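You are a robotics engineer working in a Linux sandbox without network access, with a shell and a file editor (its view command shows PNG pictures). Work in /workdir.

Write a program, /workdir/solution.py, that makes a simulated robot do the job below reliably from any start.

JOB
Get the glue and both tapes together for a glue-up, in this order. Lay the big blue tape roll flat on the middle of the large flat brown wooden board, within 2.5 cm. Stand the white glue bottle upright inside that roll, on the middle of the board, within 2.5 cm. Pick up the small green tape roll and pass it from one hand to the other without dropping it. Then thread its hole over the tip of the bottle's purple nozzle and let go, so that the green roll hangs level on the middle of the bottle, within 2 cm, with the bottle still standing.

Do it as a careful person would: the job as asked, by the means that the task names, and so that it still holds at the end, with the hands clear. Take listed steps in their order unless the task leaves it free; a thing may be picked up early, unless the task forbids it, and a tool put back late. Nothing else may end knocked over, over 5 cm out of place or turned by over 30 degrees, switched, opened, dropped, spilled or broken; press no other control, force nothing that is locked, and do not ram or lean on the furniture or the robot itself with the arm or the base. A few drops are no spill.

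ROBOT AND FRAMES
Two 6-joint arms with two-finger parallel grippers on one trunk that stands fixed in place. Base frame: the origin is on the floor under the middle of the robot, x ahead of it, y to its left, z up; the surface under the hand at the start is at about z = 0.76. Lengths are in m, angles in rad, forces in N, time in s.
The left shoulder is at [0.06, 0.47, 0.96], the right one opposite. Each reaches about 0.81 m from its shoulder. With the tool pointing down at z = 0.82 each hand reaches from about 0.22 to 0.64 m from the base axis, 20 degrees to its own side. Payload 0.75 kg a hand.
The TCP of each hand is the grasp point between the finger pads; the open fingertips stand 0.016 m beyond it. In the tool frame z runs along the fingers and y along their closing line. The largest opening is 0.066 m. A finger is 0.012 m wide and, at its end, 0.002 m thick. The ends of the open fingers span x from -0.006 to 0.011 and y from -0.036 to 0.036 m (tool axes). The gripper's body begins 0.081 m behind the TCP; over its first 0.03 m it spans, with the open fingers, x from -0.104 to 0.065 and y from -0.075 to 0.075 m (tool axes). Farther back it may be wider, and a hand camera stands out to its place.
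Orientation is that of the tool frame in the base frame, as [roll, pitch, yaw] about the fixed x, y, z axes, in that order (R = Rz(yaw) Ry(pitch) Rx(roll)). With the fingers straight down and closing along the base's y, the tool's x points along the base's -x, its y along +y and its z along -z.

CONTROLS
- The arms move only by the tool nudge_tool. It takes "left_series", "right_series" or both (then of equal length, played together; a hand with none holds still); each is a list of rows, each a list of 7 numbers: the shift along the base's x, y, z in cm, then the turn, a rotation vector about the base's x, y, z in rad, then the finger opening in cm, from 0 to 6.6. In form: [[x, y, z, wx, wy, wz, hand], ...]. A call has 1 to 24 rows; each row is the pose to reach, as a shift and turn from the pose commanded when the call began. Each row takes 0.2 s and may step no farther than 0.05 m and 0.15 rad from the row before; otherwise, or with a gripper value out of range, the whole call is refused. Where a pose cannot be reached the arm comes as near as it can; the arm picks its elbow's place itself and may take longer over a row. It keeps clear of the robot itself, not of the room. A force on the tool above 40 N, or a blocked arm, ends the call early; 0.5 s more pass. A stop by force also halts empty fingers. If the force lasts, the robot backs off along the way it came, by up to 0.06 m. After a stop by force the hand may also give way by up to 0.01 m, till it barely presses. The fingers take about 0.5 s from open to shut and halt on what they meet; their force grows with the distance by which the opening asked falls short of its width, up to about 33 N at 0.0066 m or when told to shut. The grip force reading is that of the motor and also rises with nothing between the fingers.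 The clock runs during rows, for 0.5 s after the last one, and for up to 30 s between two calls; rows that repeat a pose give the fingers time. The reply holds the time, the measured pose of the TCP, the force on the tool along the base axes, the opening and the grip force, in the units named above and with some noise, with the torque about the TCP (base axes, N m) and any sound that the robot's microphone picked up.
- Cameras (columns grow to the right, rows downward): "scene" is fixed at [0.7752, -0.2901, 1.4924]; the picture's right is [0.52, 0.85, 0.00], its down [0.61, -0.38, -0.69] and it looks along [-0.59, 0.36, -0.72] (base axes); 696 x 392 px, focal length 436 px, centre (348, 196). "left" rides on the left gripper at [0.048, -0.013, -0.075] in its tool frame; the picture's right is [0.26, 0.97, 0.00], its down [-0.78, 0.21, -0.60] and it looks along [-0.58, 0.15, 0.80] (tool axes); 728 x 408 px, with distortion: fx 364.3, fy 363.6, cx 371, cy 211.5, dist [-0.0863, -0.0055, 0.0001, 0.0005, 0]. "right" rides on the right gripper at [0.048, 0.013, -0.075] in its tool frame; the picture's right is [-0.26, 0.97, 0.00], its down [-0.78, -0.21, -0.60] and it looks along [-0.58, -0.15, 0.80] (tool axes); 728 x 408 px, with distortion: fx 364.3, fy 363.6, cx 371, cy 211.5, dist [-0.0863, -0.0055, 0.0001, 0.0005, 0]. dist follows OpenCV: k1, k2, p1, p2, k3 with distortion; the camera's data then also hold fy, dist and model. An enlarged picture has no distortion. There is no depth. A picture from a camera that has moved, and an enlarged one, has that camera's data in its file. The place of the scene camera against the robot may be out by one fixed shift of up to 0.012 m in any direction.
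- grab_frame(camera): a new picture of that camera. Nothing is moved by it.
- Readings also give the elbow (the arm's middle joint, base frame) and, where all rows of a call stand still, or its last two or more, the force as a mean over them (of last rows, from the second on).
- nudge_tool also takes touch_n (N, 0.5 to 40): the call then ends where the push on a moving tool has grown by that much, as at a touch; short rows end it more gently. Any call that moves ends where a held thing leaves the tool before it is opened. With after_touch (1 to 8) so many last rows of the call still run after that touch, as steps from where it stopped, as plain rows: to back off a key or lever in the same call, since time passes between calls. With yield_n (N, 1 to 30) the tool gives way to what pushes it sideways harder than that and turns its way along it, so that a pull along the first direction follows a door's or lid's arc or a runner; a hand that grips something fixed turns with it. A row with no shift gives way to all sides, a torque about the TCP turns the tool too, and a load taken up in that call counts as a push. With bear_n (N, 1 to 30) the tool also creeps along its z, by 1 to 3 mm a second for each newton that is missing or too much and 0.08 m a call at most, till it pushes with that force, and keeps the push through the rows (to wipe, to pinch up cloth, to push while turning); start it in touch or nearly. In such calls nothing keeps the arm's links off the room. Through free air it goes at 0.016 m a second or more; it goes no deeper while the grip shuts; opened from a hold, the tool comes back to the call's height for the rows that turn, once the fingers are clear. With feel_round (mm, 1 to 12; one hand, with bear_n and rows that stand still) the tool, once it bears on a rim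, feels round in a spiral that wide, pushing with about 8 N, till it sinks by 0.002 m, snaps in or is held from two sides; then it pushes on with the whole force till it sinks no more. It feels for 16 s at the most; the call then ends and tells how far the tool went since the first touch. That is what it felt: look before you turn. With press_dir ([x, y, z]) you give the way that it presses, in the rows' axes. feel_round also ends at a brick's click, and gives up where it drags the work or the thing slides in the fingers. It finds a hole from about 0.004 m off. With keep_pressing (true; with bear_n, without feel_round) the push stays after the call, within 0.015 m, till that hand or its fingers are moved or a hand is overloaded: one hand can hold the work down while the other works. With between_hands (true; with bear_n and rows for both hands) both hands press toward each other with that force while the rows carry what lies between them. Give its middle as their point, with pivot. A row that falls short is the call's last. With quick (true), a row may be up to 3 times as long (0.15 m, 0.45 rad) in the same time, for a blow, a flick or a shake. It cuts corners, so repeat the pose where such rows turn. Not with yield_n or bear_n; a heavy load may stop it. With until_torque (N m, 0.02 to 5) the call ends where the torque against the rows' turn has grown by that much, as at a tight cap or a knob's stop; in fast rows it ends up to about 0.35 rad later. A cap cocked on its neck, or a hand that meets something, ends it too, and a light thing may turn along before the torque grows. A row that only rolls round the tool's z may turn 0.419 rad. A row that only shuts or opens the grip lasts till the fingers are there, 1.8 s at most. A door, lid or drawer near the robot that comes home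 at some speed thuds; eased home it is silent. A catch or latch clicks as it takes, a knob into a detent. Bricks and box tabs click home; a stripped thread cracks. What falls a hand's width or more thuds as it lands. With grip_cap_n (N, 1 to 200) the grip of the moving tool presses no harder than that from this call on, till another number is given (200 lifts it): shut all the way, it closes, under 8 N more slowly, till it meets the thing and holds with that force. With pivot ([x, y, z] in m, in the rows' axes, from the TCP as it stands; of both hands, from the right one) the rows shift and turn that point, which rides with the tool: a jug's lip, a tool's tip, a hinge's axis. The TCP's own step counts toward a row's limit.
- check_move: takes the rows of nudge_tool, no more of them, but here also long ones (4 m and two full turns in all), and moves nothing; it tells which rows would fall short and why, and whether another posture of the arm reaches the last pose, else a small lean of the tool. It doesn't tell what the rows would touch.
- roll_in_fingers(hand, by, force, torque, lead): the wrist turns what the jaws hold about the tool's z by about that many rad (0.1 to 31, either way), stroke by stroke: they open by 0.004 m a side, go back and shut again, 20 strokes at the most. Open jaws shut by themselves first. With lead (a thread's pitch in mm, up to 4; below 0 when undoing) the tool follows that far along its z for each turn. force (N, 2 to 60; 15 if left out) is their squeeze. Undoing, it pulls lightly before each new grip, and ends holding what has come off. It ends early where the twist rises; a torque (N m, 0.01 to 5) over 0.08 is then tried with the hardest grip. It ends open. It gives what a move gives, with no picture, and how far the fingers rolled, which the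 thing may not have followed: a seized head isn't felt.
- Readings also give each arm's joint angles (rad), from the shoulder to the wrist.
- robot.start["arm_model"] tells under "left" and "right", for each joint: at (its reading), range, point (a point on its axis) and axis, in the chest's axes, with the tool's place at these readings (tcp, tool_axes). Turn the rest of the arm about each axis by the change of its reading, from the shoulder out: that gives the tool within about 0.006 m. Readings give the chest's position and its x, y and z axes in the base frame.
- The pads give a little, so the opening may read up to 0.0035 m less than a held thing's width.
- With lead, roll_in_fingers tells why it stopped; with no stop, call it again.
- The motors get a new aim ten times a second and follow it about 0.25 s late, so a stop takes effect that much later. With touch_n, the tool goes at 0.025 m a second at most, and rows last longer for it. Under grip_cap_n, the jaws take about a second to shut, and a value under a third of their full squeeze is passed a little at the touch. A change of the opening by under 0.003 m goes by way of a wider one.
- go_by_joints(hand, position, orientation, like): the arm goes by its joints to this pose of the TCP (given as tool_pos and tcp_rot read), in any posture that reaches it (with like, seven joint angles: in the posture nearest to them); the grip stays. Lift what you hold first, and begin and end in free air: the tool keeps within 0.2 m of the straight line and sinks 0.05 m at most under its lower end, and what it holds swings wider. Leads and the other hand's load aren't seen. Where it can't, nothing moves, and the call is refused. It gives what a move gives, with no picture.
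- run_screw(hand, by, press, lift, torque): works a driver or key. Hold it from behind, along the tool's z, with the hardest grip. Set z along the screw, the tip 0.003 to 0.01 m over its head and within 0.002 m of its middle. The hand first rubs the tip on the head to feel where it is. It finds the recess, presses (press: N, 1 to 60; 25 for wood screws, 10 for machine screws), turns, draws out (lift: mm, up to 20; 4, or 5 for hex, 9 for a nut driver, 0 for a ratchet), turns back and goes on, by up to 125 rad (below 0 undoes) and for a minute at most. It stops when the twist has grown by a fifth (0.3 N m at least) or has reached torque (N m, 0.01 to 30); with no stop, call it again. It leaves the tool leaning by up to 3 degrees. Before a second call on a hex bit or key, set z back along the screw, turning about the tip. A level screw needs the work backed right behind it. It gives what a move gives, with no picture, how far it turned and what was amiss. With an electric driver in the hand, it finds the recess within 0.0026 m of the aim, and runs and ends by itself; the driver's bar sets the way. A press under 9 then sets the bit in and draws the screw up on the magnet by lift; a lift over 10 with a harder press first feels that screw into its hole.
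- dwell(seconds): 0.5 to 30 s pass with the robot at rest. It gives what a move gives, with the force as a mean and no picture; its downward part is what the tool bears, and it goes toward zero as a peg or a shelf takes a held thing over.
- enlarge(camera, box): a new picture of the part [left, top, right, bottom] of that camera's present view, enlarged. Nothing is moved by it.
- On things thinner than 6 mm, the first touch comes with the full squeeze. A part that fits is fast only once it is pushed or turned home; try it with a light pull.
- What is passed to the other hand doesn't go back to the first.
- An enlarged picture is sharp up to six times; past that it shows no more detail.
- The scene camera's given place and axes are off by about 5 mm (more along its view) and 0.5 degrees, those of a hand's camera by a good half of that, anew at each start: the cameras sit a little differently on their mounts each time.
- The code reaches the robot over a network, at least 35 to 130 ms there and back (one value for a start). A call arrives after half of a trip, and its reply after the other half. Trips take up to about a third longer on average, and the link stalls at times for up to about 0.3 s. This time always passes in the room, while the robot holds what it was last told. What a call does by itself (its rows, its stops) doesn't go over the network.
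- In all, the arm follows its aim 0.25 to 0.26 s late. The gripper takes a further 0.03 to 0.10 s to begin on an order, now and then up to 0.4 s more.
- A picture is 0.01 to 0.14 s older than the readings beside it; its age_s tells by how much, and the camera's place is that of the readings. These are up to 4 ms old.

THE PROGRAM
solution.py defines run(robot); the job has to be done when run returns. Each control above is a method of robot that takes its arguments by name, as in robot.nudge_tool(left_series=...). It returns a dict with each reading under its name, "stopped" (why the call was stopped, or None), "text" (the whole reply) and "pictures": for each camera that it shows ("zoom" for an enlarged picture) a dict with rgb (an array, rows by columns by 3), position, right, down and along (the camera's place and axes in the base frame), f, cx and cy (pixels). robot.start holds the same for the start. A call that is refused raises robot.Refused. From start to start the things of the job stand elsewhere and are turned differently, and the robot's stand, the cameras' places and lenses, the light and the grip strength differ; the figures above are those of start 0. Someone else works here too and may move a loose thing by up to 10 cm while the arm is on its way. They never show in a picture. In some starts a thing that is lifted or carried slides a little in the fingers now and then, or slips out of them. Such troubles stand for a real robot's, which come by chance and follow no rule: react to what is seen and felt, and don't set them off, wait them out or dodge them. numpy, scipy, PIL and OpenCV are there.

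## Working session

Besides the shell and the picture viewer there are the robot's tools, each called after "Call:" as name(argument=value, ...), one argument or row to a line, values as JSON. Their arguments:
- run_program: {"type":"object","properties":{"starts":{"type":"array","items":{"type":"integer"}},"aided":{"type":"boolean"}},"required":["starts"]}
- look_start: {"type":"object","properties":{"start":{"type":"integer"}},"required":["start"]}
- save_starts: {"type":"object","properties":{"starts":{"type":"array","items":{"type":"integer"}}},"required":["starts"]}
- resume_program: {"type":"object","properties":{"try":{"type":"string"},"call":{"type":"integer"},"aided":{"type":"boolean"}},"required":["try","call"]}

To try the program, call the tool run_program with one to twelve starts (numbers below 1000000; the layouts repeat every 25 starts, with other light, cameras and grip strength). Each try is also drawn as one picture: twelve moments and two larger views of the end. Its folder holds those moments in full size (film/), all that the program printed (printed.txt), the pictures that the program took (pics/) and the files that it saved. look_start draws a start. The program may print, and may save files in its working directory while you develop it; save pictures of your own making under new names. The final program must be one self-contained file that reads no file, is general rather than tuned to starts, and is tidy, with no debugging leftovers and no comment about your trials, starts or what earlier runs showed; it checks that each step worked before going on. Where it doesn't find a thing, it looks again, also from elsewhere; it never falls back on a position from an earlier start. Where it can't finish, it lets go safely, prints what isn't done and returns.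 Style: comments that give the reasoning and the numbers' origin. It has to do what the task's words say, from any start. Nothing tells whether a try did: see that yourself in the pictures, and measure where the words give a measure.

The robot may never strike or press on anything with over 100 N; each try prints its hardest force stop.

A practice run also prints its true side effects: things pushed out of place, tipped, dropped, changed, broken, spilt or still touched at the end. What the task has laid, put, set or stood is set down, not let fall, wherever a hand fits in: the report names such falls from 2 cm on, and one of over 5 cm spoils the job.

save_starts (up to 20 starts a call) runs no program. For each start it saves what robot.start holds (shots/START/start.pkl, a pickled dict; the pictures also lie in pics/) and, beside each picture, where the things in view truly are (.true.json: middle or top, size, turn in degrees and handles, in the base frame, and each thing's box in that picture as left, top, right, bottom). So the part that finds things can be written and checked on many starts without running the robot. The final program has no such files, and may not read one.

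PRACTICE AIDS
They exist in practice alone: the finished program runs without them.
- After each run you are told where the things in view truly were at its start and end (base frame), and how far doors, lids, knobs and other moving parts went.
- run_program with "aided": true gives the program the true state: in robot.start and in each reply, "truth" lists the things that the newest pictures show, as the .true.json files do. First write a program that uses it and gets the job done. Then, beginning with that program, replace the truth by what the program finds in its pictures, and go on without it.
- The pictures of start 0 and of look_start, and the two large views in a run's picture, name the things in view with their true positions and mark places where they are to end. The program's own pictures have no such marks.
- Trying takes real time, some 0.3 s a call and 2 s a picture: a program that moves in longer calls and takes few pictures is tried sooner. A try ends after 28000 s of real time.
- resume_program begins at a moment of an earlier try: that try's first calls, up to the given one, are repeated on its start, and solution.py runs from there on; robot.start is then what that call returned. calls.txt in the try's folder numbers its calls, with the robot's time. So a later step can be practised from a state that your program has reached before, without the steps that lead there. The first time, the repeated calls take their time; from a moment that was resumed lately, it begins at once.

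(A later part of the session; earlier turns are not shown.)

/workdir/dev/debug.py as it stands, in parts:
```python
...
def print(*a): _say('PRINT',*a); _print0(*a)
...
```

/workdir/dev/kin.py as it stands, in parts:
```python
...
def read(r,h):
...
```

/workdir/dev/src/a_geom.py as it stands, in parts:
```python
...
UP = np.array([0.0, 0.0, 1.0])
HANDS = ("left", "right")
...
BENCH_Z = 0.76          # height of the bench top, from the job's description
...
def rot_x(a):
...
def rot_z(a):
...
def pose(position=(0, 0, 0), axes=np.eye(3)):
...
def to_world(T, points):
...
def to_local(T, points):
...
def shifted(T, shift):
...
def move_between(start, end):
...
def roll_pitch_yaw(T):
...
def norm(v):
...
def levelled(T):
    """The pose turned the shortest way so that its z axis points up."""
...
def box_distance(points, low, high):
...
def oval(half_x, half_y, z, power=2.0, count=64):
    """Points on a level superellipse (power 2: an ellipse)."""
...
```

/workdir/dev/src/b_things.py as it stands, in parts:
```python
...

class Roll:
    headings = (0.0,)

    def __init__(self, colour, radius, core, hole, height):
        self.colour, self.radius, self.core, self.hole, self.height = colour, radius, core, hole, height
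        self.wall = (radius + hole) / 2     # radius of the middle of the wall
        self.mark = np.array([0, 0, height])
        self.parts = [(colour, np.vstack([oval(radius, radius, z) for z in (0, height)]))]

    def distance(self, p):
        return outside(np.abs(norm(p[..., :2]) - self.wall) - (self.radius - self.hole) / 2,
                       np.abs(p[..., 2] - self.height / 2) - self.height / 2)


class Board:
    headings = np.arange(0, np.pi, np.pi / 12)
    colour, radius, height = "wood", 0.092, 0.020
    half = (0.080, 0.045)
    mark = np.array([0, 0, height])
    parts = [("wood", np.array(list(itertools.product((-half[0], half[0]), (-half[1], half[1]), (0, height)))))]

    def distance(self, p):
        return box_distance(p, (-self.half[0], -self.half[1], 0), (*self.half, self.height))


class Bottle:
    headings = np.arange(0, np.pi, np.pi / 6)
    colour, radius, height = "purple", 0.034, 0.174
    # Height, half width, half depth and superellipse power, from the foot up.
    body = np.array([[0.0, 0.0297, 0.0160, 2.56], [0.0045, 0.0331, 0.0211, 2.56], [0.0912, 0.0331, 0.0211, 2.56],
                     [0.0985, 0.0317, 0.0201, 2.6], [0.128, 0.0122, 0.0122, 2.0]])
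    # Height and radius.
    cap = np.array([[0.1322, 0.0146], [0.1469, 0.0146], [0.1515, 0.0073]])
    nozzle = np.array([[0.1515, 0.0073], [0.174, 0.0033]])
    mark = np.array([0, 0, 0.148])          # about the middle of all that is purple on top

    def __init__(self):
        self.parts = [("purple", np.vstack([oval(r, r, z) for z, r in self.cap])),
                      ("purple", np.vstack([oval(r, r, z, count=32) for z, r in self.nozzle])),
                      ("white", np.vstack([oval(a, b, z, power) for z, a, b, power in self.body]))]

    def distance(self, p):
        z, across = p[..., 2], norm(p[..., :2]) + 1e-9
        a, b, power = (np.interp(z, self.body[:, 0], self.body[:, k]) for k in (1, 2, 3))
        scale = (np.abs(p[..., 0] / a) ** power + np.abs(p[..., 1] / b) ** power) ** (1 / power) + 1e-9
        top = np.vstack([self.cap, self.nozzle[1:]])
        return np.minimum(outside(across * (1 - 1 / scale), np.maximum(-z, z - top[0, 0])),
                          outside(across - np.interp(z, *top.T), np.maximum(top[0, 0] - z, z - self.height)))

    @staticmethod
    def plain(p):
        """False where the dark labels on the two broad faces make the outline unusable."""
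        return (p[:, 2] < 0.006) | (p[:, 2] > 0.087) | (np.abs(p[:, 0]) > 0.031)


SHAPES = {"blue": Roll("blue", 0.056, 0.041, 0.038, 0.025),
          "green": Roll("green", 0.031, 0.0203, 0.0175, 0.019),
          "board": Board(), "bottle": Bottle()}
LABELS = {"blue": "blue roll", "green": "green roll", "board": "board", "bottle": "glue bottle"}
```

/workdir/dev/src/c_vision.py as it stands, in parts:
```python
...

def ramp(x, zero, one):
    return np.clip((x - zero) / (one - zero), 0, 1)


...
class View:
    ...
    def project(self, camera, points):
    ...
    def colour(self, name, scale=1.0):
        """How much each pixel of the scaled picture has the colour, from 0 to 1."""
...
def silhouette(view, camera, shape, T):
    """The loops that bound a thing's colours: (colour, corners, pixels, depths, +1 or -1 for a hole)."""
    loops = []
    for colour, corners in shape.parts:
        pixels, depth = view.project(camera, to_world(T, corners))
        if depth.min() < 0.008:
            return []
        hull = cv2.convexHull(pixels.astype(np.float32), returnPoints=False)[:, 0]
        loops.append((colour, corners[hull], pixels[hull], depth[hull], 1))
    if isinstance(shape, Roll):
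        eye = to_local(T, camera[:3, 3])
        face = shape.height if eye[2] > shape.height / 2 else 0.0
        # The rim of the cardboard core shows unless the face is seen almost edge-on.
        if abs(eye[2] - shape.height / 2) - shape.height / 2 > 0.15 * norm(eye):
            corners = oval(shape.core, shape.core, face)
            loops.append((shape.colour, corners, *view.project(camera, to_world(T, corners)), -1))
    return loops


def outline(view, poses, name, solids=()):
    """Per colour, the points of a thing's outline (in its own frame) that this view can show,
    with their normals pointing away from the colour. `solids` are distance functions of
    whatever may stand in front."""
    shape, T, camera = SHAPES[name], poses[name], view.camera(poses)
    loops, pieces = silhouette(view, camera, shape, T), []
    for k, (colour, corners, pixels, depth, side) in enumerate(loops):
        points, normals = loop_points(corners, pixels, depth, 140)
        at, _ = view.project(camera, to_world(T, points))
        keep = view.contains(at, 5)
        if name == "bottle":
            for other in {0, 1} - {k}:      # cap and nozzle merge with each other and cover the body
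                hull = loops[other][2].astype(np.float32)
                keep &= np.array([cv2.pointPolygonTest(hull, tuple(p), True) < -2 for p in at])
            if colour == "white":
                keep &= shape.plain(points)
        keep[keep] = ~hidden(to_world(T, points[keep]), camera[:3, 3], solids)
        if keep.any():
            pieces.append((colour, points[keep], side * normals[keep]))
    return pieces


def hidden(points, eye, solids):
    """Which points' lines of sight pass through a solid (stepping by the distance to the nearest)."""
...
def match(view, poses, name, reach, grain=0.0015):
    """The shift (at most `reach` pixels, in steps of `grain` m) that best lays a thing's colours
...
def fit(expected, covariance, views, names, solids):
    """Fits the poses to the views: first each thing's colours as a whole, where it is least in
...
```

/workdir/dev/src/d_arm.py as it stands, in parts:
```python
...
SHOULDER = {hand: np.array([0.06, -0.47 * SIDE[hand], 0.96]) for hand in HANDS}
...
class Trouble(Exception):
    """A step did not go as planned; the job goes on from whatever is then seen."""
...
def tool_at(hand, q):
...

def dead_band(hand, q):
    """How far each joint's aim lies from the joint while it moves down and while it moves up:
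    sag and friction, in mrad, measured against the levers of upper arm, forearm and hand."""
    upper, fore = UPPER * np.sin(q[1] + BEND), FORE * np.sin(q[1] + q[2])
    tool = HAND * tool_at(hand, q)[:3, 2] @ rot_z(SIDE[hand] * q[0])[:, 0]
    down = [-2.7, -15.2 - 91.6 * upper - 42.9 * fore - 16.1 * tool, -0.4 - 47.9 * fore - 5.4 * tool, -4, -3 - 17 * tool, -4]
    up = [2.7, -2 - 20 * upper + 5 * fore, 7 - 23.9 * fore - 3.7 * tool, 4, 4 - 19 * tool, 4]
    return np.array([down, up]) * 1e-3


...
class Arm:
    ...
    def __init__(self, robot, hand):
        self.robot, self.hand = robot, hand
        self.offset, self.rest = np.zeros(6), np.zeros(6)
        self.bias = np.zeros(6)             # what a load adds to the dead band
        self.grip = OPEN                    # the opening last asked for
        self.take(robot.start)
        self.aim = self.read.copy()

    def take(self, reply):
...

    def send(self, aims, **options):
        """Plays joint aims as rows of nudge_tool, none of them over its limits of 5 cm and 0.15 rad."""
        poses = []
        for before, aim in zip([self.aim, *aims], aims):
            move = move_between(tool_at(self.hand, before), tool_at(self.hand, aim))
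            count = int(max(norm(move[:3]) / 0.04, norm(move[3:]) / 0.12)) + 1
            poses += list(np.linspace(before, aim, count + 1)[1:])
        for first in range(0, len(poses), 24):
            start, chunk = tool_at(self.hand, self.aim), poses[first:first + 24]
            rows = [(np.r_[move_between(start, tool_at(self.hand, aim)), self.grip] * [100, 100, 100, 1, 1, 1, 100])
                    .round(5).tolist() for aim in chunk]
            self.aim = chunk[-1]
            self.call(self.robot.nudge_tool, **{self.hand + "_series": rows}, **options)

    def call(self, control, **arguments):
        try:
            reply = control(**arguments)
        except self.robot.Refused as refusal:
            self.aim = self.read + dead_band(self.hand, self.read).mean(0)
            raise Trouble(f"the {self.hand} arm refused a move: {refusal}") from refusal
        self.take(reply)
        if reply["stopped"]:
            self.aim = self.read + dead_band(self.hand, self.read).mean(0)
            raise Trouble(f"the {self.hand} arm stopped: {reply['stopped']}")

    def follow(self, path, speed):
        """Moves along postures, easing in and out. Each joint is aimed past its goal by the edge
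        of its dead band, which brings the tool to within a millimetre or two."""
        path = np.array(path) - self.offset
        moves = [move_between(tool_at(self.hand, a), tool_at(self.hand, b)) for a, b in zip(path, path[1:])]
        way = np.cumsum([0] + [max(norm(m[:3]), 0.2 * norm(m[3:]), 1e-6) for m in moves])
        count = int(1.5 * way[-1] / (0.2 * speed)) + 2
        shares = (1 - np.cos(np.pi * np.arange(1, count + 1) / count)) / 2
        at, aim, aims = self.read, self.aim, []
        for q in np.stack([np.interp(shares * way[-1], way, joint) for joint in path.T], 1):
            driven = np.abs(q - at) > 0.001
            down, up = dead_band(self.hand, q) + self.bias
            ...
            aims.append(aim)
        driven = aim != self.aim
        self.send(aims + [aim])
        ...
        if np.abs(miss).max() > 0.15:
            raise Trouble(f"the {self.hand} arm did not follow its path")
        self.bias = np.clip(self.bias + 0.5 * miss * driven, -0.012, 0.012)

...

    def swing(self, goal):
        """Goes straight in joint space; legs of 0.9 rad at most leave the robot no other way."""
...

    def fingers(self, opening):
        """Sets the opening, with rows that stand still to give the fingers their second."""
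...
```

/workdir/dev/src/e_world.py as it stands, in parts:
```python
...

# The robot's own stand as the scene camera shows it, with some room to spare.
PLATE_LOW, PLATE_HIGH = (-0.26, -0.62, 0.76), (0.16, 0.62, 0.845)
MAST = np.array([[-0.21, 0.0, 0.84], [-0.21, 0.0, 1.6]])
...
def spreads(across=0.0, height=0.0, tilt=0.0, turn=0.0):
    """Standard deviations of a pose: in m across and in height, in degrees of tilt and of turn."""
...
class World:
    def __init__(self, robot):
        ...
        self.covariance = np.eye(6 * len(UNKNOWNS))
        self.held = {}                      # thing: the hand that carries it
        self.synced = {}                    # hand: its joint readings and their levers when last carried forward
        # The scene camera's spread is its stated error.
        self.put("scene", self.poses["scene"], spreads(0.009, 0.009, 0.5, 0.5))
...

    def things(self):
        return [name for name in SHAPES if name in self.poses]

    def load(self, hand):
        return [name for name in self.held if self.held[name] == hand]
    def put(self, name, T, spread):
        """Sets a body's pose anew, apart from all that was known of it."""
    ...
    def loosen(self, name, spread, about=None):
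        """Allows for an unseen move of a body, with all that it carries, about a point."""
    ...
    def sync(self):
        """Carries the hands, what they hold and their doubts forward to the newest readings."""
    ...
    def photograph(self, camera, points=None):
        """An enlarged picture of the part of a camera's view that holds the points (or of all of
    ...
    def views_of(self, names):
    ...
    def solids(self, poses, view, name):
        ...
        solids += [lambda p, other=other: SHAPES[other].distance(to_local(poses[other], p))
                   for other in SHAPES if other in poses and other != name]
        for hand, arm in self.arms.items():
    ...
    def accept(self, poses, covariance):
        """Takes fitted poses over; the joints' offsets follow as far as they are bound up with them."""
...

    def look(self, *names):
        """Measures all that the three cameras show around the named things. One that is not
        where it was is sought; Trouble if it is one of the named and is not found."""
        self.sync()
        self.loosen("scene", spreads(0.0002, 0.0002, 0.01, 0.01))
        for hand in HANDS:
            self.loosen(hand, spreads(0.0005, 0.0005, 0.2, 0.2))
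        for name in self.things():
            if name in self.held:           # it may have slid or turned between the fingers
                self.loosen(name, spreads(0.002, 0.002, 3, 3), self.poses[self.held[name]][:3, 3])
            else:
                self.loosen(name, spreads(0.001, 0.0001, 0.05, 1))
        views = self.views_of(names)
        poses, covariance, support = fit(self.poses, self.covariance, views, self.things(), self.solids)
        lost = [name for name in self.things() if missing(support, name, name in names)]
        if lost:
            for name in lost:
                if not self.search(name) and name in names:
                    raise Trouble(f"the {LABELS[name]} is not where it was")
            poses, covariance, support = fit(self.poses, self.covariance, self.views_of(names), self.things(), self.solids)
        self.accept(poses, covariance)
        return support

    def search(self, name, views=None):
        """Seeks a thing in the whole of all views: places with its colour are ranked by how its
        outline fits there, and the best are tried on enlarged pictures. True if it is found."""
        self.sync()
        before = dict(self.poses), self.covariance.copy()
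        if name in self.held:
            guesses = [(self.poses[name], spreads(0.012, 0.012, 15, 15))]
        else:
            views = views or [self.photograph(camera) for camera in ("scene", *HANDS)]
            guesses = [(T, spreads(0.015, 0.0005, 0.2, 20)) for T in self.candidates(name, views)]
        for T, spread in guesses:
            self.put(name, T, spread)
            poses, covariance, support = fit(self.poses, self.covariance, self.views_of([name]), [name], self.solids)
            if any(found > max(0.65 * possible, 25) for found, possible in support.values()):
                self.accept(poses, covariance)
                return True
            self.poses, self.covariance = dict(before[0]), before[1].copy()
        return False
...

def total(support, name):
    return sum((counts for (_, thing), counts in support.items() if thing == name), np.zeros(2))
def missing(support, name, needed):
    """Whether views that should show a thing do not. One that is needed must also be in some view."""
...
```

Call:
run_program(
  starts=[0],
  aided=true,
)

```text
start 0: the program ran to its end; ended at 124 s after 36 calls; force stops 0; side effects: none; picture: runs/015_start0/film.png
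truly, at the start (base frame, m): masking tape middle [0.265, 0.043, 0.772], turned -7.0 degrees; walnut offcut middle [0.461, -0.036, 0.77], turned -94.0 degrees; glue bottle middle [0.433, 0.114, 0.847], turned 59.0 degrees; insulating tape middle [0.239, -0.222, 0.769], turned -41.0 degrees; polishing cloth middle [0.516, -0.27, 0.768], its own corners [[0.455, -0.14, 0.761], [0.534, -0.291, 0.761], [0.558, -0.399, 0.761], [0.654, -0.259, 0.761]], 70% lying open; bench brush middle [0.518, 0.269, 0.783], turned -90.0 degrees
truly, at the end (base frame, m): masking tape middle [0.265, 0.043, 0.772], turned -7.0 degrees; walnut offcut middle [0.461, -0.036, 0.77], turned -94.0 degrees; glue bottle middle [0.433, 0.114, 0.847], turned 59.0 degrees; insulating tape middle [0.239, -0.222, 0.769], turned -41.0 degrees; polishing cloth middle [0.516, -0.27, 0.768], its own corners [[0.455, -0.14, 0.761], [0.534, -0.291, 0.761], [0.558, -0.399, 0.761], [0.654, -0.259, 0.761]], 70% lying open; bench brush middle [0.518, 0.269, 0.783], turned -90.0 degrees
left [0.9, 0.0, 1.2, 0.0, 1.9, 0.9] [0.1, -0.4, 1.8, 0.3, -0.4, -0.3] [ 135.   74. -116.  362.  427. -220.] the left arm did not follow its path 5.9
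left [0.2, -0.3, 1.6, 0.7, 0.0, -0.5] [0.3, -0.4, 1.7, -1.5, -0.7, 0.1] [-12. -11.  -0.  -7. -26.  12.] ok 5.2
left [0.3, -0.4, 1.7, -1.6, -0.8, 0.1] [0.3, -0.1, 1.7, 1.8, 0.6, 0.6] [  8. -21.  20. -31.  -7.  31.] ok 12.2
left [0.3, -0.2, 1.7, 1.8, 0.6, 0.6] [0.5, -0.3, 1.2, 1.9, -0.6, -0.7] [ 24.   4. -11.  -7. -18.   2.] ok 4.8
left [0.5, -0.3, 1.2, 1.9, -0.6, -0.7] [0.6, -0.1, 1.5, 1.1, 0.3, 0.8] [  3. -11.  15. -55. -15.  52.] ok 4.5
left [0.6, -0.2, 1.5, 1.0, 0.3, 0.9] [0.3, -0.4, 1.7, 1.7, -0.5, 0.5] [ 238.  180.  -77. -932.  561.  721.] the left arm did not follow its path 2.1
left [0.5, -0.3, 1.6, 0.8, 0.0, 1.2] [0.2, -0.1, 1.7, -1.1, -1.2, 0.6] [-29.   9. -24. -11. -10.   8.] ok 7.3
left [0.2, -0.0, 1.7, -1.1, -1.2, 0.6] [0.5, -0.0, 1.5, 1.0, 1.3, -1.6] [ -263.  -160.   196. -2569. -1922.  2764.] the left arm did not follow its path 6.4
left [0.2, -0.2, 1.7, -1.5, -0.7, 1.2] [0.6, -0.3, 1.5, -1.4, 1.1, -0.8] [  3. -16.   8.  31.   2. -35.] ok 6.3
right [1.1, 0.3, 1.2, 0.0, 1.7, 1.1] [0.6, -0.3, 1.6, -0.4, -1.0, -1.2] [ 161.  212. -198. 1080.  974. -232.] the right arm did not follow its path 8.0
right [0.8, -0.1, 1.4, 0.7, 0.0, -1.4] [0.1, -0.1, 1.7, 0.3, -0.0, -1.2] [  -64.    -8.    17. -1289.  -134.  1270.] the right arm did not follow its path 4.4
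right [0.1, -0.1, 1.7, -1.0, -0.1, 0.1] [0.6, -0.4, 1.9, 0.5, 1.0, 1.9] [  2.  -3.  53.  23. -66. -28.] ok 9.0
right [0.6, -0.4, 1.9, 0.5, 0.9, 1.9] [0.6, -0.0, 1.2, -0.5, -0.4, -1.2] [  7.  -7.  35.  52.   6. -66.] ok 12.6
right [0.6, -0.0, 1.3, -0.5, -0.4, -1.3] [0.1, 0.0, 1.3, -0.8, 0.8, 1.4] [-13.  -0.  37. -11. -41.  31.] ok 8.2
right [0.1, 0.0, 1.3, -0.8, 0.8, 1.4] [0.7, -0.1, 1.3, 0.2, -1.1, -1.8] [-311.   57.   12. -445. 1094. 1731.] the right arm did not follow its path 4.8
right [0.4, -0.0, 1.4, -0.3, 0.0, -0.1] [0.5, -0.3, 1.6, 0.7, -1.0, 0.1] [ 11.   1. -42.  18.   3. -33.] ok 4.4
right [0.5, -0.3, 1.6, 0.7, -1.0, 0.1] [0.4, -0.4, 1.5, -1.5, 0.8, 0.1] [  44.  -94.    4.  210. -393.  270.] the right arm did not follow its path 6.9
right [0.4, -0.5, 1.6, -1.3, 0.4, 0.4] [0.5, -0.3, 1.2, 0.1, -0.5, 1.0] [  -45.  -118.   167. -1050.   543.    39.] the right arm did not follow its path 4.2
looks 0 calls 36 real 102
```

```bash
cd /workdir; python3 dev/tile.py 2 1 shots/2/pics/000_scene.png shots/7/pics/000_scene.png shots/27/pics/000_scene.png shots/32/pics/000_scene.png; python3 - <<'E'
import json,numpy as np
for s in (2,7,27,32):
    t=json.load(open(f'/workdir/shots/{s}/pics/000_scene.true.json'))
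    t=t if isinstance(t,list) else t.get('things',t)
    for x in t:
        c=np.array(x['centre']) if 'centre' in x else None
        if c is not None: print(s,x['name'],c.round(3),'L %.2f R %.2f'%(np.linalg.norm(c-[.06,.47,.96]),np.linalg.norm(c-[.06,-.47,.96])))
E
```

```text
2 masking tape [0.479 0.542 0.772] L 0.46 R 1.11
2 walnut offcut [0.696 0.639 0.77 ] L 0.68 R 1.29
2 glue bottle [0.45  0.668 0.847] L 0.45 R 1.21
2 insulating tape [0.73  0.313 0.769] L 0.71 R 1.05
7 masking tape [ 0.019 -0.722  0.772] L 1.21 R 0.32
7 walnut offcut [ 0.003 -0.972  0.77 ] L 1.46 R 0.54
7 glue bottle [ 0.253 -0.839  0.847] L 1.33 R 0.43
7 insulating tape [-0.222 -0.694  0.769] L 1.21 R 0.41
27 masking tape [0.479 0.542 0.772] L 0.46 R 1.11
27 walnut offcut [0.696 0.639 0.77 ] L 0.68 R 1.29
27 glue bottle [0.45  0.668 0.847] L 0.45 R 1.21
27 insulating tape [0.73  0.313 0.769] L 0.71 R 1.05
32 masking tape [ 0.019 -0.722  0.772] L 1.21 R 0.32
32 walnut offcut [ 0.003 -0.972  0.77 ] L 1.46 R 0.54
32 glue bottle [ 0.253 -0.839  0.847] L 1.33 R 0.43
32 insulating tape [-0.222 -0.694  0.769] L 1.21 R 0.41
```

View /workdir/dev/t.png

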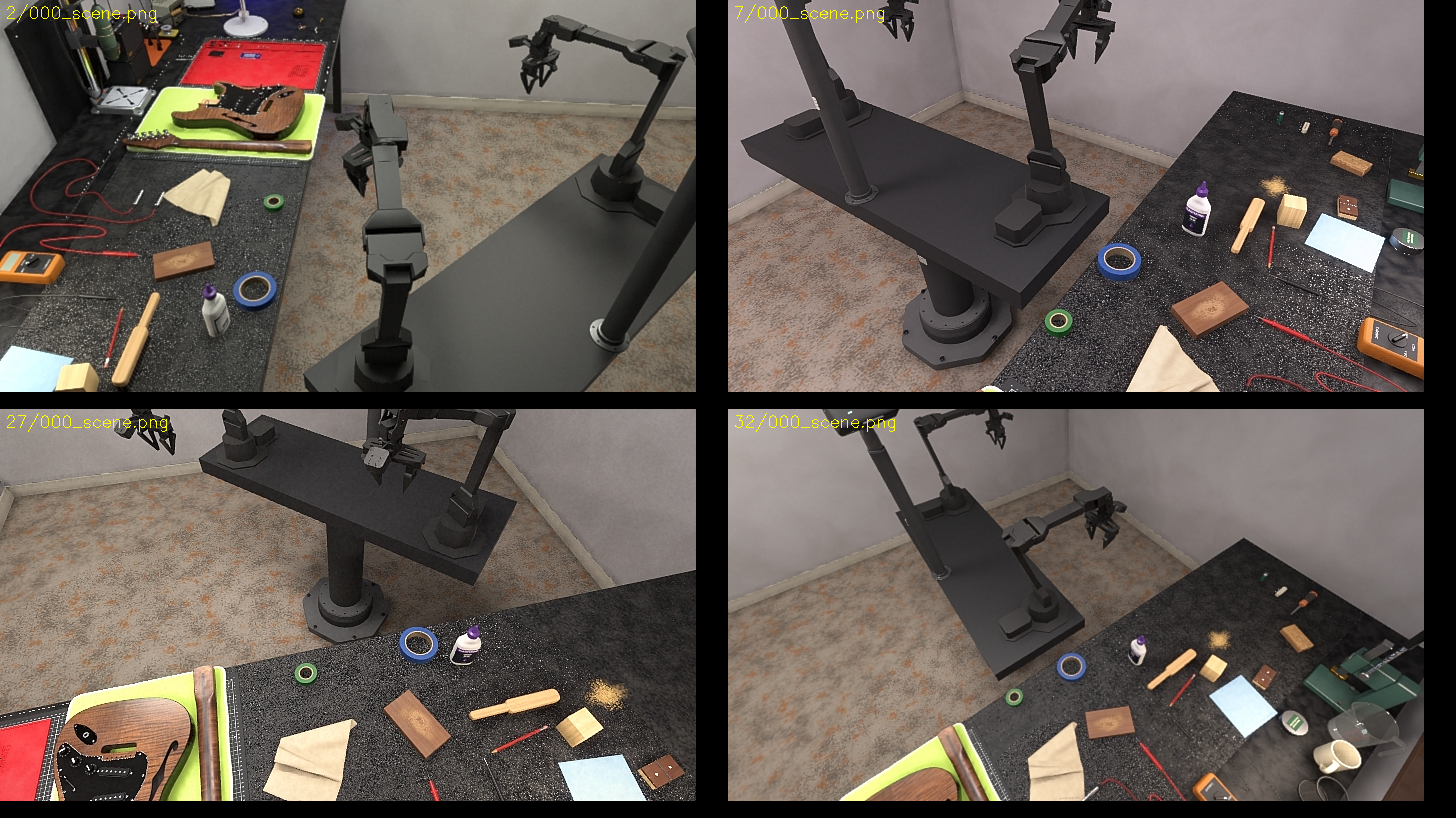

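```bash
cd /workdir && cp -r dev/src dev/src_v1 && cat > dev/ed.py <<'E'
def sub(f,a,b):
    p='/workdir/dev/src/'+f; s=open(p).read(); assert s.count(a)==1,(f,s.count(a),a); open(p,'w').write(s.replace(a,b))
def between(f,a,b,new):
    "replaces from marker a up to (not including) marker b; b None = end"
    p='/workdir/dev/src/'+f; s=open(p).read(); assert s.count(a)==1,(f,s.count(a),a); i=s.index(a); j=len(s) if b is None else s.index(b,i); open(p,'w').write(s[:i]+new+s[j:])
E
python3 - <<'E'
import sys; sys.path.insert(0,'dev')
from ed import *
# ---- things: stances
sub('b_things.py','''class Roll:
    headings = (0.0,)

''','''def stances(count, span, lift=0.0):
    """Ways to rest on a surface, at headings over the span: upright, or on the side with the origin lifted."""
    return [pose(UP * lift, rot_z(turn) @ rot_x(np.pi / 2 * (lift > 0))) for turn in np.arange(count) * span / count]


class Roll:
''')
sub('b_things.py','''        self.mark = np.array([0, 0, height])
        self.parts''','''        self.mark = np.array([0, 0, height])
        self.upright, self.fallen = stances(1, 0), stances(8, np.pi, radius)
        self.parts''')
sub('b_things.py','''    headings = np.arange(0, np.pi, np.pi / 12)
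''','''    upright, fallen = stances(6, np.pi), []
''')
sub('b_things.py','''    headings = np.arange(0, np.pi, np.pi / 6)
''','''    upright, fallen = stances(3, np.pi), stances(24, 2 * np.pi, 0.0211)
''')
# ---- vision: grazing rim
between('c_vision.py','''    if isinstance(shape, Roll):
        eye''','''def outline(''','''    if isinstance(shape, Roll):
        face, elevation = shape.face_toward(to_local(T, camera[:3, 3]))
        if elevation > GRAZING:             # the rim of the cardboard core
            corners = oval(shape.core, shape.core, face)
            loops.append((shape.colour, corners, *view.project(camera, to_world(T, corners)), -1))
    return loops


''')
sub('c_vision.py','''        keep[keep] = ~hidden(''','''        if isinstance(shape, Roll):
            face, elevation = shape.face_toward(to_local(T, camera[:3, 3]))
            keep &= (np.abs(points[:, 2] - face) > 0.0005) | (not 0 < elevation < GRAZING)
        keep[keep] = ~hidden(''')
sub('c_vision.py','''

def ramp(''','''GRAZING = 0.15          # seen at a flatter angle than this, a roll's face mirrors the room and has no colour


def ramp(''')
sub('b_things.py','''                       np.abs(p[..., 2] - self.height / 2) - self.height / 2)
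''','''                       np.abs(p[..., 2] - self.height / 2) - self.height / 2)

    def face_toward(self, eye):
        """The height of the flat face nearer to an eye, and the angle at which the eye stands over it."""
        above = eye[2] - self.height / 2
        return self.height * (above > 0), (abs(above) - self.height / 2) / norm(eye)
''')
# ---- arm
between('d_arm.py','''    def swing(self, goal):''','''    def fingers(''','''    def sweep(self, corners, speed):
        """Goes straight in joint space from corner to corner."""
        for bent_up, part in itertools.groupby(corners, key=lambda q: q[4] > 0):
            part = list(part)
            if bent_up != (self.q[4] > 0):      # rows would stall where the wrist is straight
                self.jump(part[0])
            self.follow(dense([self.q, *part]), speed)

    def jump(self, goal):
        """A short move by the joints. Unlike rows it names its goal, so the aim is known afterwards."""
        q = goal - self.offset
        self.aim, self.bias = q + dead_band(self.hand, q).mean(0), np.zeros(6)
        T = tool_at(self.hand, self.aim)
        self.call(self.robot.go_by_joints, hand=self.hand, position=T[:3, 3].tolist(),
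                  orientation=roll_pitch_yaw(T), like=np.insert(self.aim, 2, 0).tolist())

''')
sub('d_arm.py','''def dead_band(''','''def dense(corners):
    """Postures on the straight lines between the corners, 0.12 rad apart at most."""
    return [corners[0]] + [q for a, b in zip(corners, corners[1:])
                           for q in np.linspace(a, b, int(np.abs(b - a).max() / 0.12) + 2)[1:]]


def dead_band(''')
sub('d_arm.py','''        moves = [move_between(tool_at(self.hand, a), tool_at(self.hand, b)) for a, b in zip(path, path[1:])]
        way = np.cumsum([0] + [max(norm(m[:3]), 0.2 * norm(m[3:]), 1e-6) for m in moves])
''','''        moves = [(move_between(tool_at(self.hand, a), tool_at(self.hand, b)), b - a) for a, b in zip(path, path[1:])]
        # A radian of the tool's turn takes as long as 0.2 m, and one of a single joint as 0.15 m.
        way = np.cumsum([0] + [max(norm(m[:3]), 0.2 * norm(m[3:]), 0.15 * np.abs(step).max(), 1e-6) for m, step in moves])
''')
between('d_arm.py','''    def call(self, control''','''    def follow(''','''    def call(self, control, **arguments):
        try:
            reply = control(**arguments)
        except self.robot.Refused as refusal:
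            raise self.halted(f"refused a move: {refusal}") from refusal
        self.take(reply)
        if reply["stopped"]:
            raise self.halted(f"stopped: {reply['stopped']}")

    def halted(self, why):
        """After a move that ended early, the aim is about where the arm has got to."""
        self.aim, self.adrift = self.read + dead_band(self.hand, self.read).mean(0), True
        return Trouble(f"the {self.hand} arm {why}")

''')
sub('d_arm.py','''            raise Trouble(f"the {self.hand} arm did not follow its path")''','''            raise self.halted("did not follow its path")''')
sub('d_arm.py','''        self.aim = self.read.copy()
''','''        self.aim = self.read.copy()         # the joints of the pose that the robot was last told
        self.adrift = False                 # whether that is only a guess
''')
sub('d_arm.py','''        self.aim, self.bias = q + dead_band(self.hand, q).mean(0), np.zeros(6)
''','''        self.aim, self.bias, self.adrift = q + dead_band(self.hand, q).mean(0), np.zeros(6), False
''')
sub('d_arm.py','''    def send(self, aims, **options):''','''    def send(self, aims):''')
sub('d_arm.py',''', **{self.hand + "_series": rows}, **options)''',''', **{self.hand + "_series": rows})''')
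# ---- world
sub('e_world.py','''# The robot's own stand as the scene camera shows it, with some room to spare.
PLATE_LOW, PLATE_HIGH = (-0.26, -0.62, 0.76), (0.16, 0.62, 0.845)''','''# The robot's own stand, as measured on it: the plate that bears the arms, and the mast.
PLATE_Z = 0.845
PLATE_LOW, PLATE_HIGH = (-0.26, -0.62, BENCH_Z), (0.16, 0.62, PLATE_Z)''')
sub('e_world.py','''        self.held = {}                      # thing: the hand that carries it
''','''        self.held = {}                      # thing: the hand that carries it
        self.lost = set(SHAPES)             # the things that have yet to be found
''')
sub('e_world.py','''if name in self.poses]

    def load''','''if name in self.poses and name not in self.lost]

    def load''')
sub('e_world.py','''for other in SHAPES if other in poses and other != name]''','''for other in self.things() if other != name]''')
between('e_world.py','''    def look(self, *names):''','''def total(''','''    def look(self, *names):
        """Measures all that the three cameras show around the named things (with none named,
        around all). One that is not where it was is sought; Trouble if a named one is not found."""
        self.sync()
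        self.loosen("scene", spreads(0.0002, 0.0002, 0.01, 0.01))
        for hand in HANDS:
            self.loosen(hand, spreads(0.0005, 0.0005, 0.2, 0.2))
        for name in self.things():
            if name in self.held:           # it may have slid or turned between the fingers
                self.loosen(name, spreads(0.002, 0.002, 3, 3), self.poses[self.held[name]][:3, 3])
            else:
                self.loosen(name, spreads(0.001, 0.0001, 0.05, 1))

        def measure():
            return fit(self.poses, self.covariance, self.views_of(names or self.things()), self.things(), self.solids)

        poses, covariance, support = measure()
        gone = [name for name in self.things() if missing(support, name, name in names)]
        for name in gone:
            if not self.search(name) and name in names:
                self.lost |= {name} - set(self.held)
                raise Trouble(f"the {LABELS[name]} is not where it was")
        if gone:
            poses, covariance, _ = measure()
        self.accept(poses, covariance)

    def search(self, name, views=None):
        """Seeks a thing in the whole of all views; each guess is tried on enlarged pictures, first
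        as resting squarely, then as askew. True if it is found."""
        self.sync()
        before = dict(self.poses), self.covariance.copy()
        for T, squarely in self.guesses(name, views):
            self.put(name, T, spreads(0.015))
            close_ups = self.views_of([name])
            for spread in [spreads(0.015, 0.0005, 0.2, 20)] * squarely + [spreads(0.015, 0.01, 15, 20)]:
                self.put(name, T, spread)
                poses, covariance, support = fit(self.poses, self.covariance, close_ups, [name], self.solids)
                if any(found > max(0.65 * possible, 25) for found, possible in support.values()):
                    self.accept(poses, covariance)
                    self.lost.discard(name)
                    return True
            self.poses, self.covariance = dict(before[0]), before[1].copy()
        return False

    def guesses(self, name, views):
        """Poses that a thing may have, the likeliest first, and whether it would rest on something flat."""
        if name in self.held:
            T, pivot = self.poses[name], self.poses[self.held[name]][:3, 3]
            hanging = pose(axes=levelled(T)[:3, :3])
            yield from ((T, False), (shifted(hanging, pivot - to_world(hanging, to_local(T, pivot))), False))
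            return
        views = views or [self.photograph(camera) for camera in ("scene", *HANDS)]
        last, shape = self.poses.get(name), SHAPES[name]
        if last is not None and name == "green" and "bottle" in self.things():
            seat = self.poses["bottle"] @ pose(UP * GREEN_SEAT)
            if norm((seat - last)[:2, 3]) < 0.03:
                yield seat, False
        yield from ((T, True) for T in self.candidates(name, views, shape.upright))
        if last is not None:
            yield last, False
            yield from ((T, True) for T in self.candidates(name, views, shape.fallen))

    def floor(self, name, point):
        """The height of what a thing would rest on at a point."""
        tops = [BENCH_Z] + [PLATE_Z] * (box_distance(np.r_[point[:2], BENCH_Z], PLATE_LOW, PLATE_HIGH) <= 0).item()
        for other in BASES[name] & set(self.things()) - set(self.held):
            top = self.poses[other][2, 3] + SHAPES[other].height
            if SHAPES[other].distance(to_local(self.poses[other], np.r_[point[:2], top])) < 0.005:
                tops.append(top)
        return max(tops)

    def candidates(self, name, views, stances):
        """The three places with a thing's colour where its shape, in one of the stances, fits best."""
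        shape, ranked = SHAPES[name], []
        levels = [BENCH_Z, PLATE_Z] + [self.poses[other][2, 3] + SHAPES[other].height for other in BASES[name] & set(self.things())]
        for view, level, stance in itertools.product(views, levels, stances):
            camera, mark = view.camera(self.poses), to_world(stance, shape.mark)
            eye = camera[:3, 3]

            def under(pixels):
                rays = np.c_[(pixels - view.centre) / view.f, np.ones(len(pixels))] @ camera[:3, :3].T
                return eye + rays * (level + mark[2] - eye[2]) / np.minimum(rays[:, 2:], -1e-6) - mark

            spots = under(np.argwhere(view.colour(shape.colour)[::2, ::2] > 0.5)[:, ::-1] * 2)
            spots = spots[np.minimum(*(norm(spots - SHOULDER[hand]) for hand in HANDS)) < 1.0]
            cells, counts = np.unique((spots[:, :2] / 0.04).round(), axis=0, return_counts=True)
            for cell, count in zip(cells * 0.04, counts):
                pixel, depth = view.project(camera, np.r_[cell, level] + mark)
                # The board fills whole cells; a roll or a cap has 1 square cm of colour in one at least.
                if count * (2 * depth / view.f) ** 2 < (6e-4 if name == "board" else 1e-4):
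                    continue
                if level > BENCH_Z and max(self.floor(name, cell + step) for step in oval(0.03, 0.03, 0, count=6)[:, :2]) < level:
                    continue
                shift, score = match(view, {**self.poses, name: shifted(stance, np.r_[cell, level])}, name, 0.035 * view.f / depth, 0.003)
                spot = under(pixel + shift[None])[0]
                ranked.append((score - 0.2 * (abs(self.floor(name, spot) - level) > 0.001), shifted(stance, spot)))
        best = []
        for score, T in sorted(ranked, key=lambda entry: -entry[0]):
            if score > 0.3 and all(norm(T[:3, 3] - other[:3, 3]) > 0.05 for other in best):
                best.append(T)
        return best[:3]


''')
sub('b_things.py','''LABELS = {''','''BASES = {"blue": {"board"}, "green": {"board", "blue"}, "board": set(), "bottle": {"board"}}    # what each may lie on
GREEN_SEAT = 0.1195     # the height on the bottle at which its shoulder is as wide as the green roll's hole
LABELS = {''')
E
cat dev/t2.py dev/fake.py dev/lib.py dev/t4.py
```

```text
import sys; sys.path.insert(0,'dev')
from fake import *
import time
for i in range(int(sys.argv[1]),int(sys.argv[2])):
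    r=Fake(i); t=time.time(); w=World(r); w.calibrate_mounts()
    views=[w.photograph(c) for c in ('scene',*HANDS)]; out=[]
    for n in ('blue','bottle','green','board'):
        n0=r.n; ok=w.search(n,views); out.append('%s:%s/%d'%(n,ok,r.n-n0))
    e={n:move_between(r.truth[n],w.poses[n]) for n in w.things() if n in r.truth}
    print(i,'%.0fs'%(time.time()-t),*out,*[(1000*v[:2]).round().astype(int) for v in e.values()],*['%.0f'%((e[n][5]/DEG+90)%180-90) for n in ('board','bottle') if n in e],flush=True)
"offline robot: enlarge = crop of the saved start picture"
from lib import *
class Fake:
    class Refused(Exception): pass
    def __init__(s,i):
        s.start=pickle.load(open(f'/workdir/shots/{i}/start.pkl','rb')); s.n=0
        tr=[]
        for c in ('scene','left','right'): tr+=json.load(open(f'/workdir/shots/{i}/pics/000_{c}.true.json'))['things']
        s.truth=truth_poses(tr)
    def enlarge(s,camera,box):
        s.n+=1; p=s.start['pictures'][camera]; H,W=p['rgb'].shape[:2]
        K=np.array([[p['f'],0,p['cx']-.5],[0,p.get('fy',p['f']),p['cy']-.5],[0,0,1]]); D=np.array(p.get('dist',[0]*5),float)
        c=cv2.undistortPoints(np.array([[box[0],box[1]],[box[2],box[3]]],float)[:,None]-.5,K,D)[:,0]
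        f=min(min(W/(c[1,0]-c[0,0]),H/(c[1,1]-c[0,1])),p['f']*1.6); m=c.mean(0); lim=np.maximum(np.array([W,H])/2*(1/p['f']-1/f),0); m=np.clip(m,-lim,lim); cx,cy=W/2-m[0]*f,H/2-m[1]*f
        mx,my=cv2.initUndistortRectifyMap(K,D,None,np.array([[f,0,cx-.5],[0,f,cy-.5],[0,0,1]]),(W,H),cv2.CV_32FC1)
        return {'pictures':{'zoom':dict(p,rgb=cv2.remap(p['rgb'],mx,my,cv2.INTER_CUBIC),f=f,cx=cx,cy=cy)}}
import glob,os,pickle,json
_here=os.path.dirname(os.path.abspath(__file__))
for _f in sorted(glob.glob(_here+'/src/*.py')): exec(compile(open(_f).read(),_f,'exec'))
np.set_printoptions(linewidth=220,suppress=True,precision=1)
NAMES={'masking tape':'blue','insulating tape':'green','walnut offcut':'board','glue bottle':'bottle'}
def truth_poses(tr):
    return {NAMES[t['name']]:pose([*t['centre'][:2],t['foot_top_z'][0]],rot_z(t['yaw']*DEG)) for t in tr if t['name'] in NAMES}
def readpose(r,h): return pose(r[h+'_tool_pos'],Rotation.from_euler('xyz',r[h+'_tcp_rot']).as_matrix())
def draw(view,poses,names,solids=None,k=1):
    im=cv2.resize((view.rgb[:,:,::-1]*255).astype(np.uint8),None,fx=k,fy=k,interpolation=cv2.INTER_CUBIC)
    for n in names:
        for colour,pts,nr in outline(view,poses,n,solids(poses,n,view) if solids else ()):
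            px,_=view.project(view.camera(poses),to_world(poses[n],pts))
            off,ok=find_edges(view,colour,px,nr,4)
            for p,o,g in zip(px,off,ok):
                cv2.circle(im,tuple(np.int32(((p+0.5)*k-0.5)*16)),16,(0,255,255) if g and abs(o)<1.6 else (0,0,255),-1,shift=4)
    return im
"offline plans from true poses"
import sys; sys.path.insert(0,'dev')
from fake import *
import time
np.set_printoptions(precision=2)
for i in range(int(sys.argv[1]),int(sys.argv[2])):
    r=Fake(i); j=Job(r); w=j.world; t=time.time(); out=[]
    if len(r.truth)<4: print(i,'incomplete'); continue
    for n,T in r.truth.items(): w.put(n,T,spreads(.001,.001,1,1))
    for n,g in (('blue',wall_grasps),('bottle',cap_grasps)):
        p=j.planner.transfer(n,list(g(SHAPES[n])),j.site(n),0.05)
        if p is None: out.append(n+' NONE')
        else:
            a,gr,s,e=p; out.append('%s %s t%.0f%s st %.1f %.1f room %.0f %.0f q5 %.2f %.2f'%(n,a.hand[0],np.arccos(-gr.tool[2,2])/DEG,'F' if gr.tool[2,0]>0.01 else ' ',max(strain(a,q) for q in s),max(strain(a,q) for q in e),1000*j.planner.room(a.balls(s[-1],gr.opening),(n,)),1000*j.planner.room(a.balls(e[-1],.04),SHAPES,(n,)),s[-1][4],e[-1][4]))
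        w.poses[n]=pose(j.site(n))
    for h,a in w.arms.items():
        pk=[p[0] for g in wall_grasps(SHAPES['green']) for p in j.planner.picks(a,'green',g)[:1]]; pl=[p[0] for g in face_grasps(SHAPES['green']) for p in j.planner.placings(a,'green',g.tool,j.site('green'),.065)[:1]]
        out.append('%s pick %.0f thr %.0f'%(h[0],min(pk+[99]),min(pl+[99])))
    print(i,'%.0fs'%(time.time()-t),' | '.join(out),flush=True)
```

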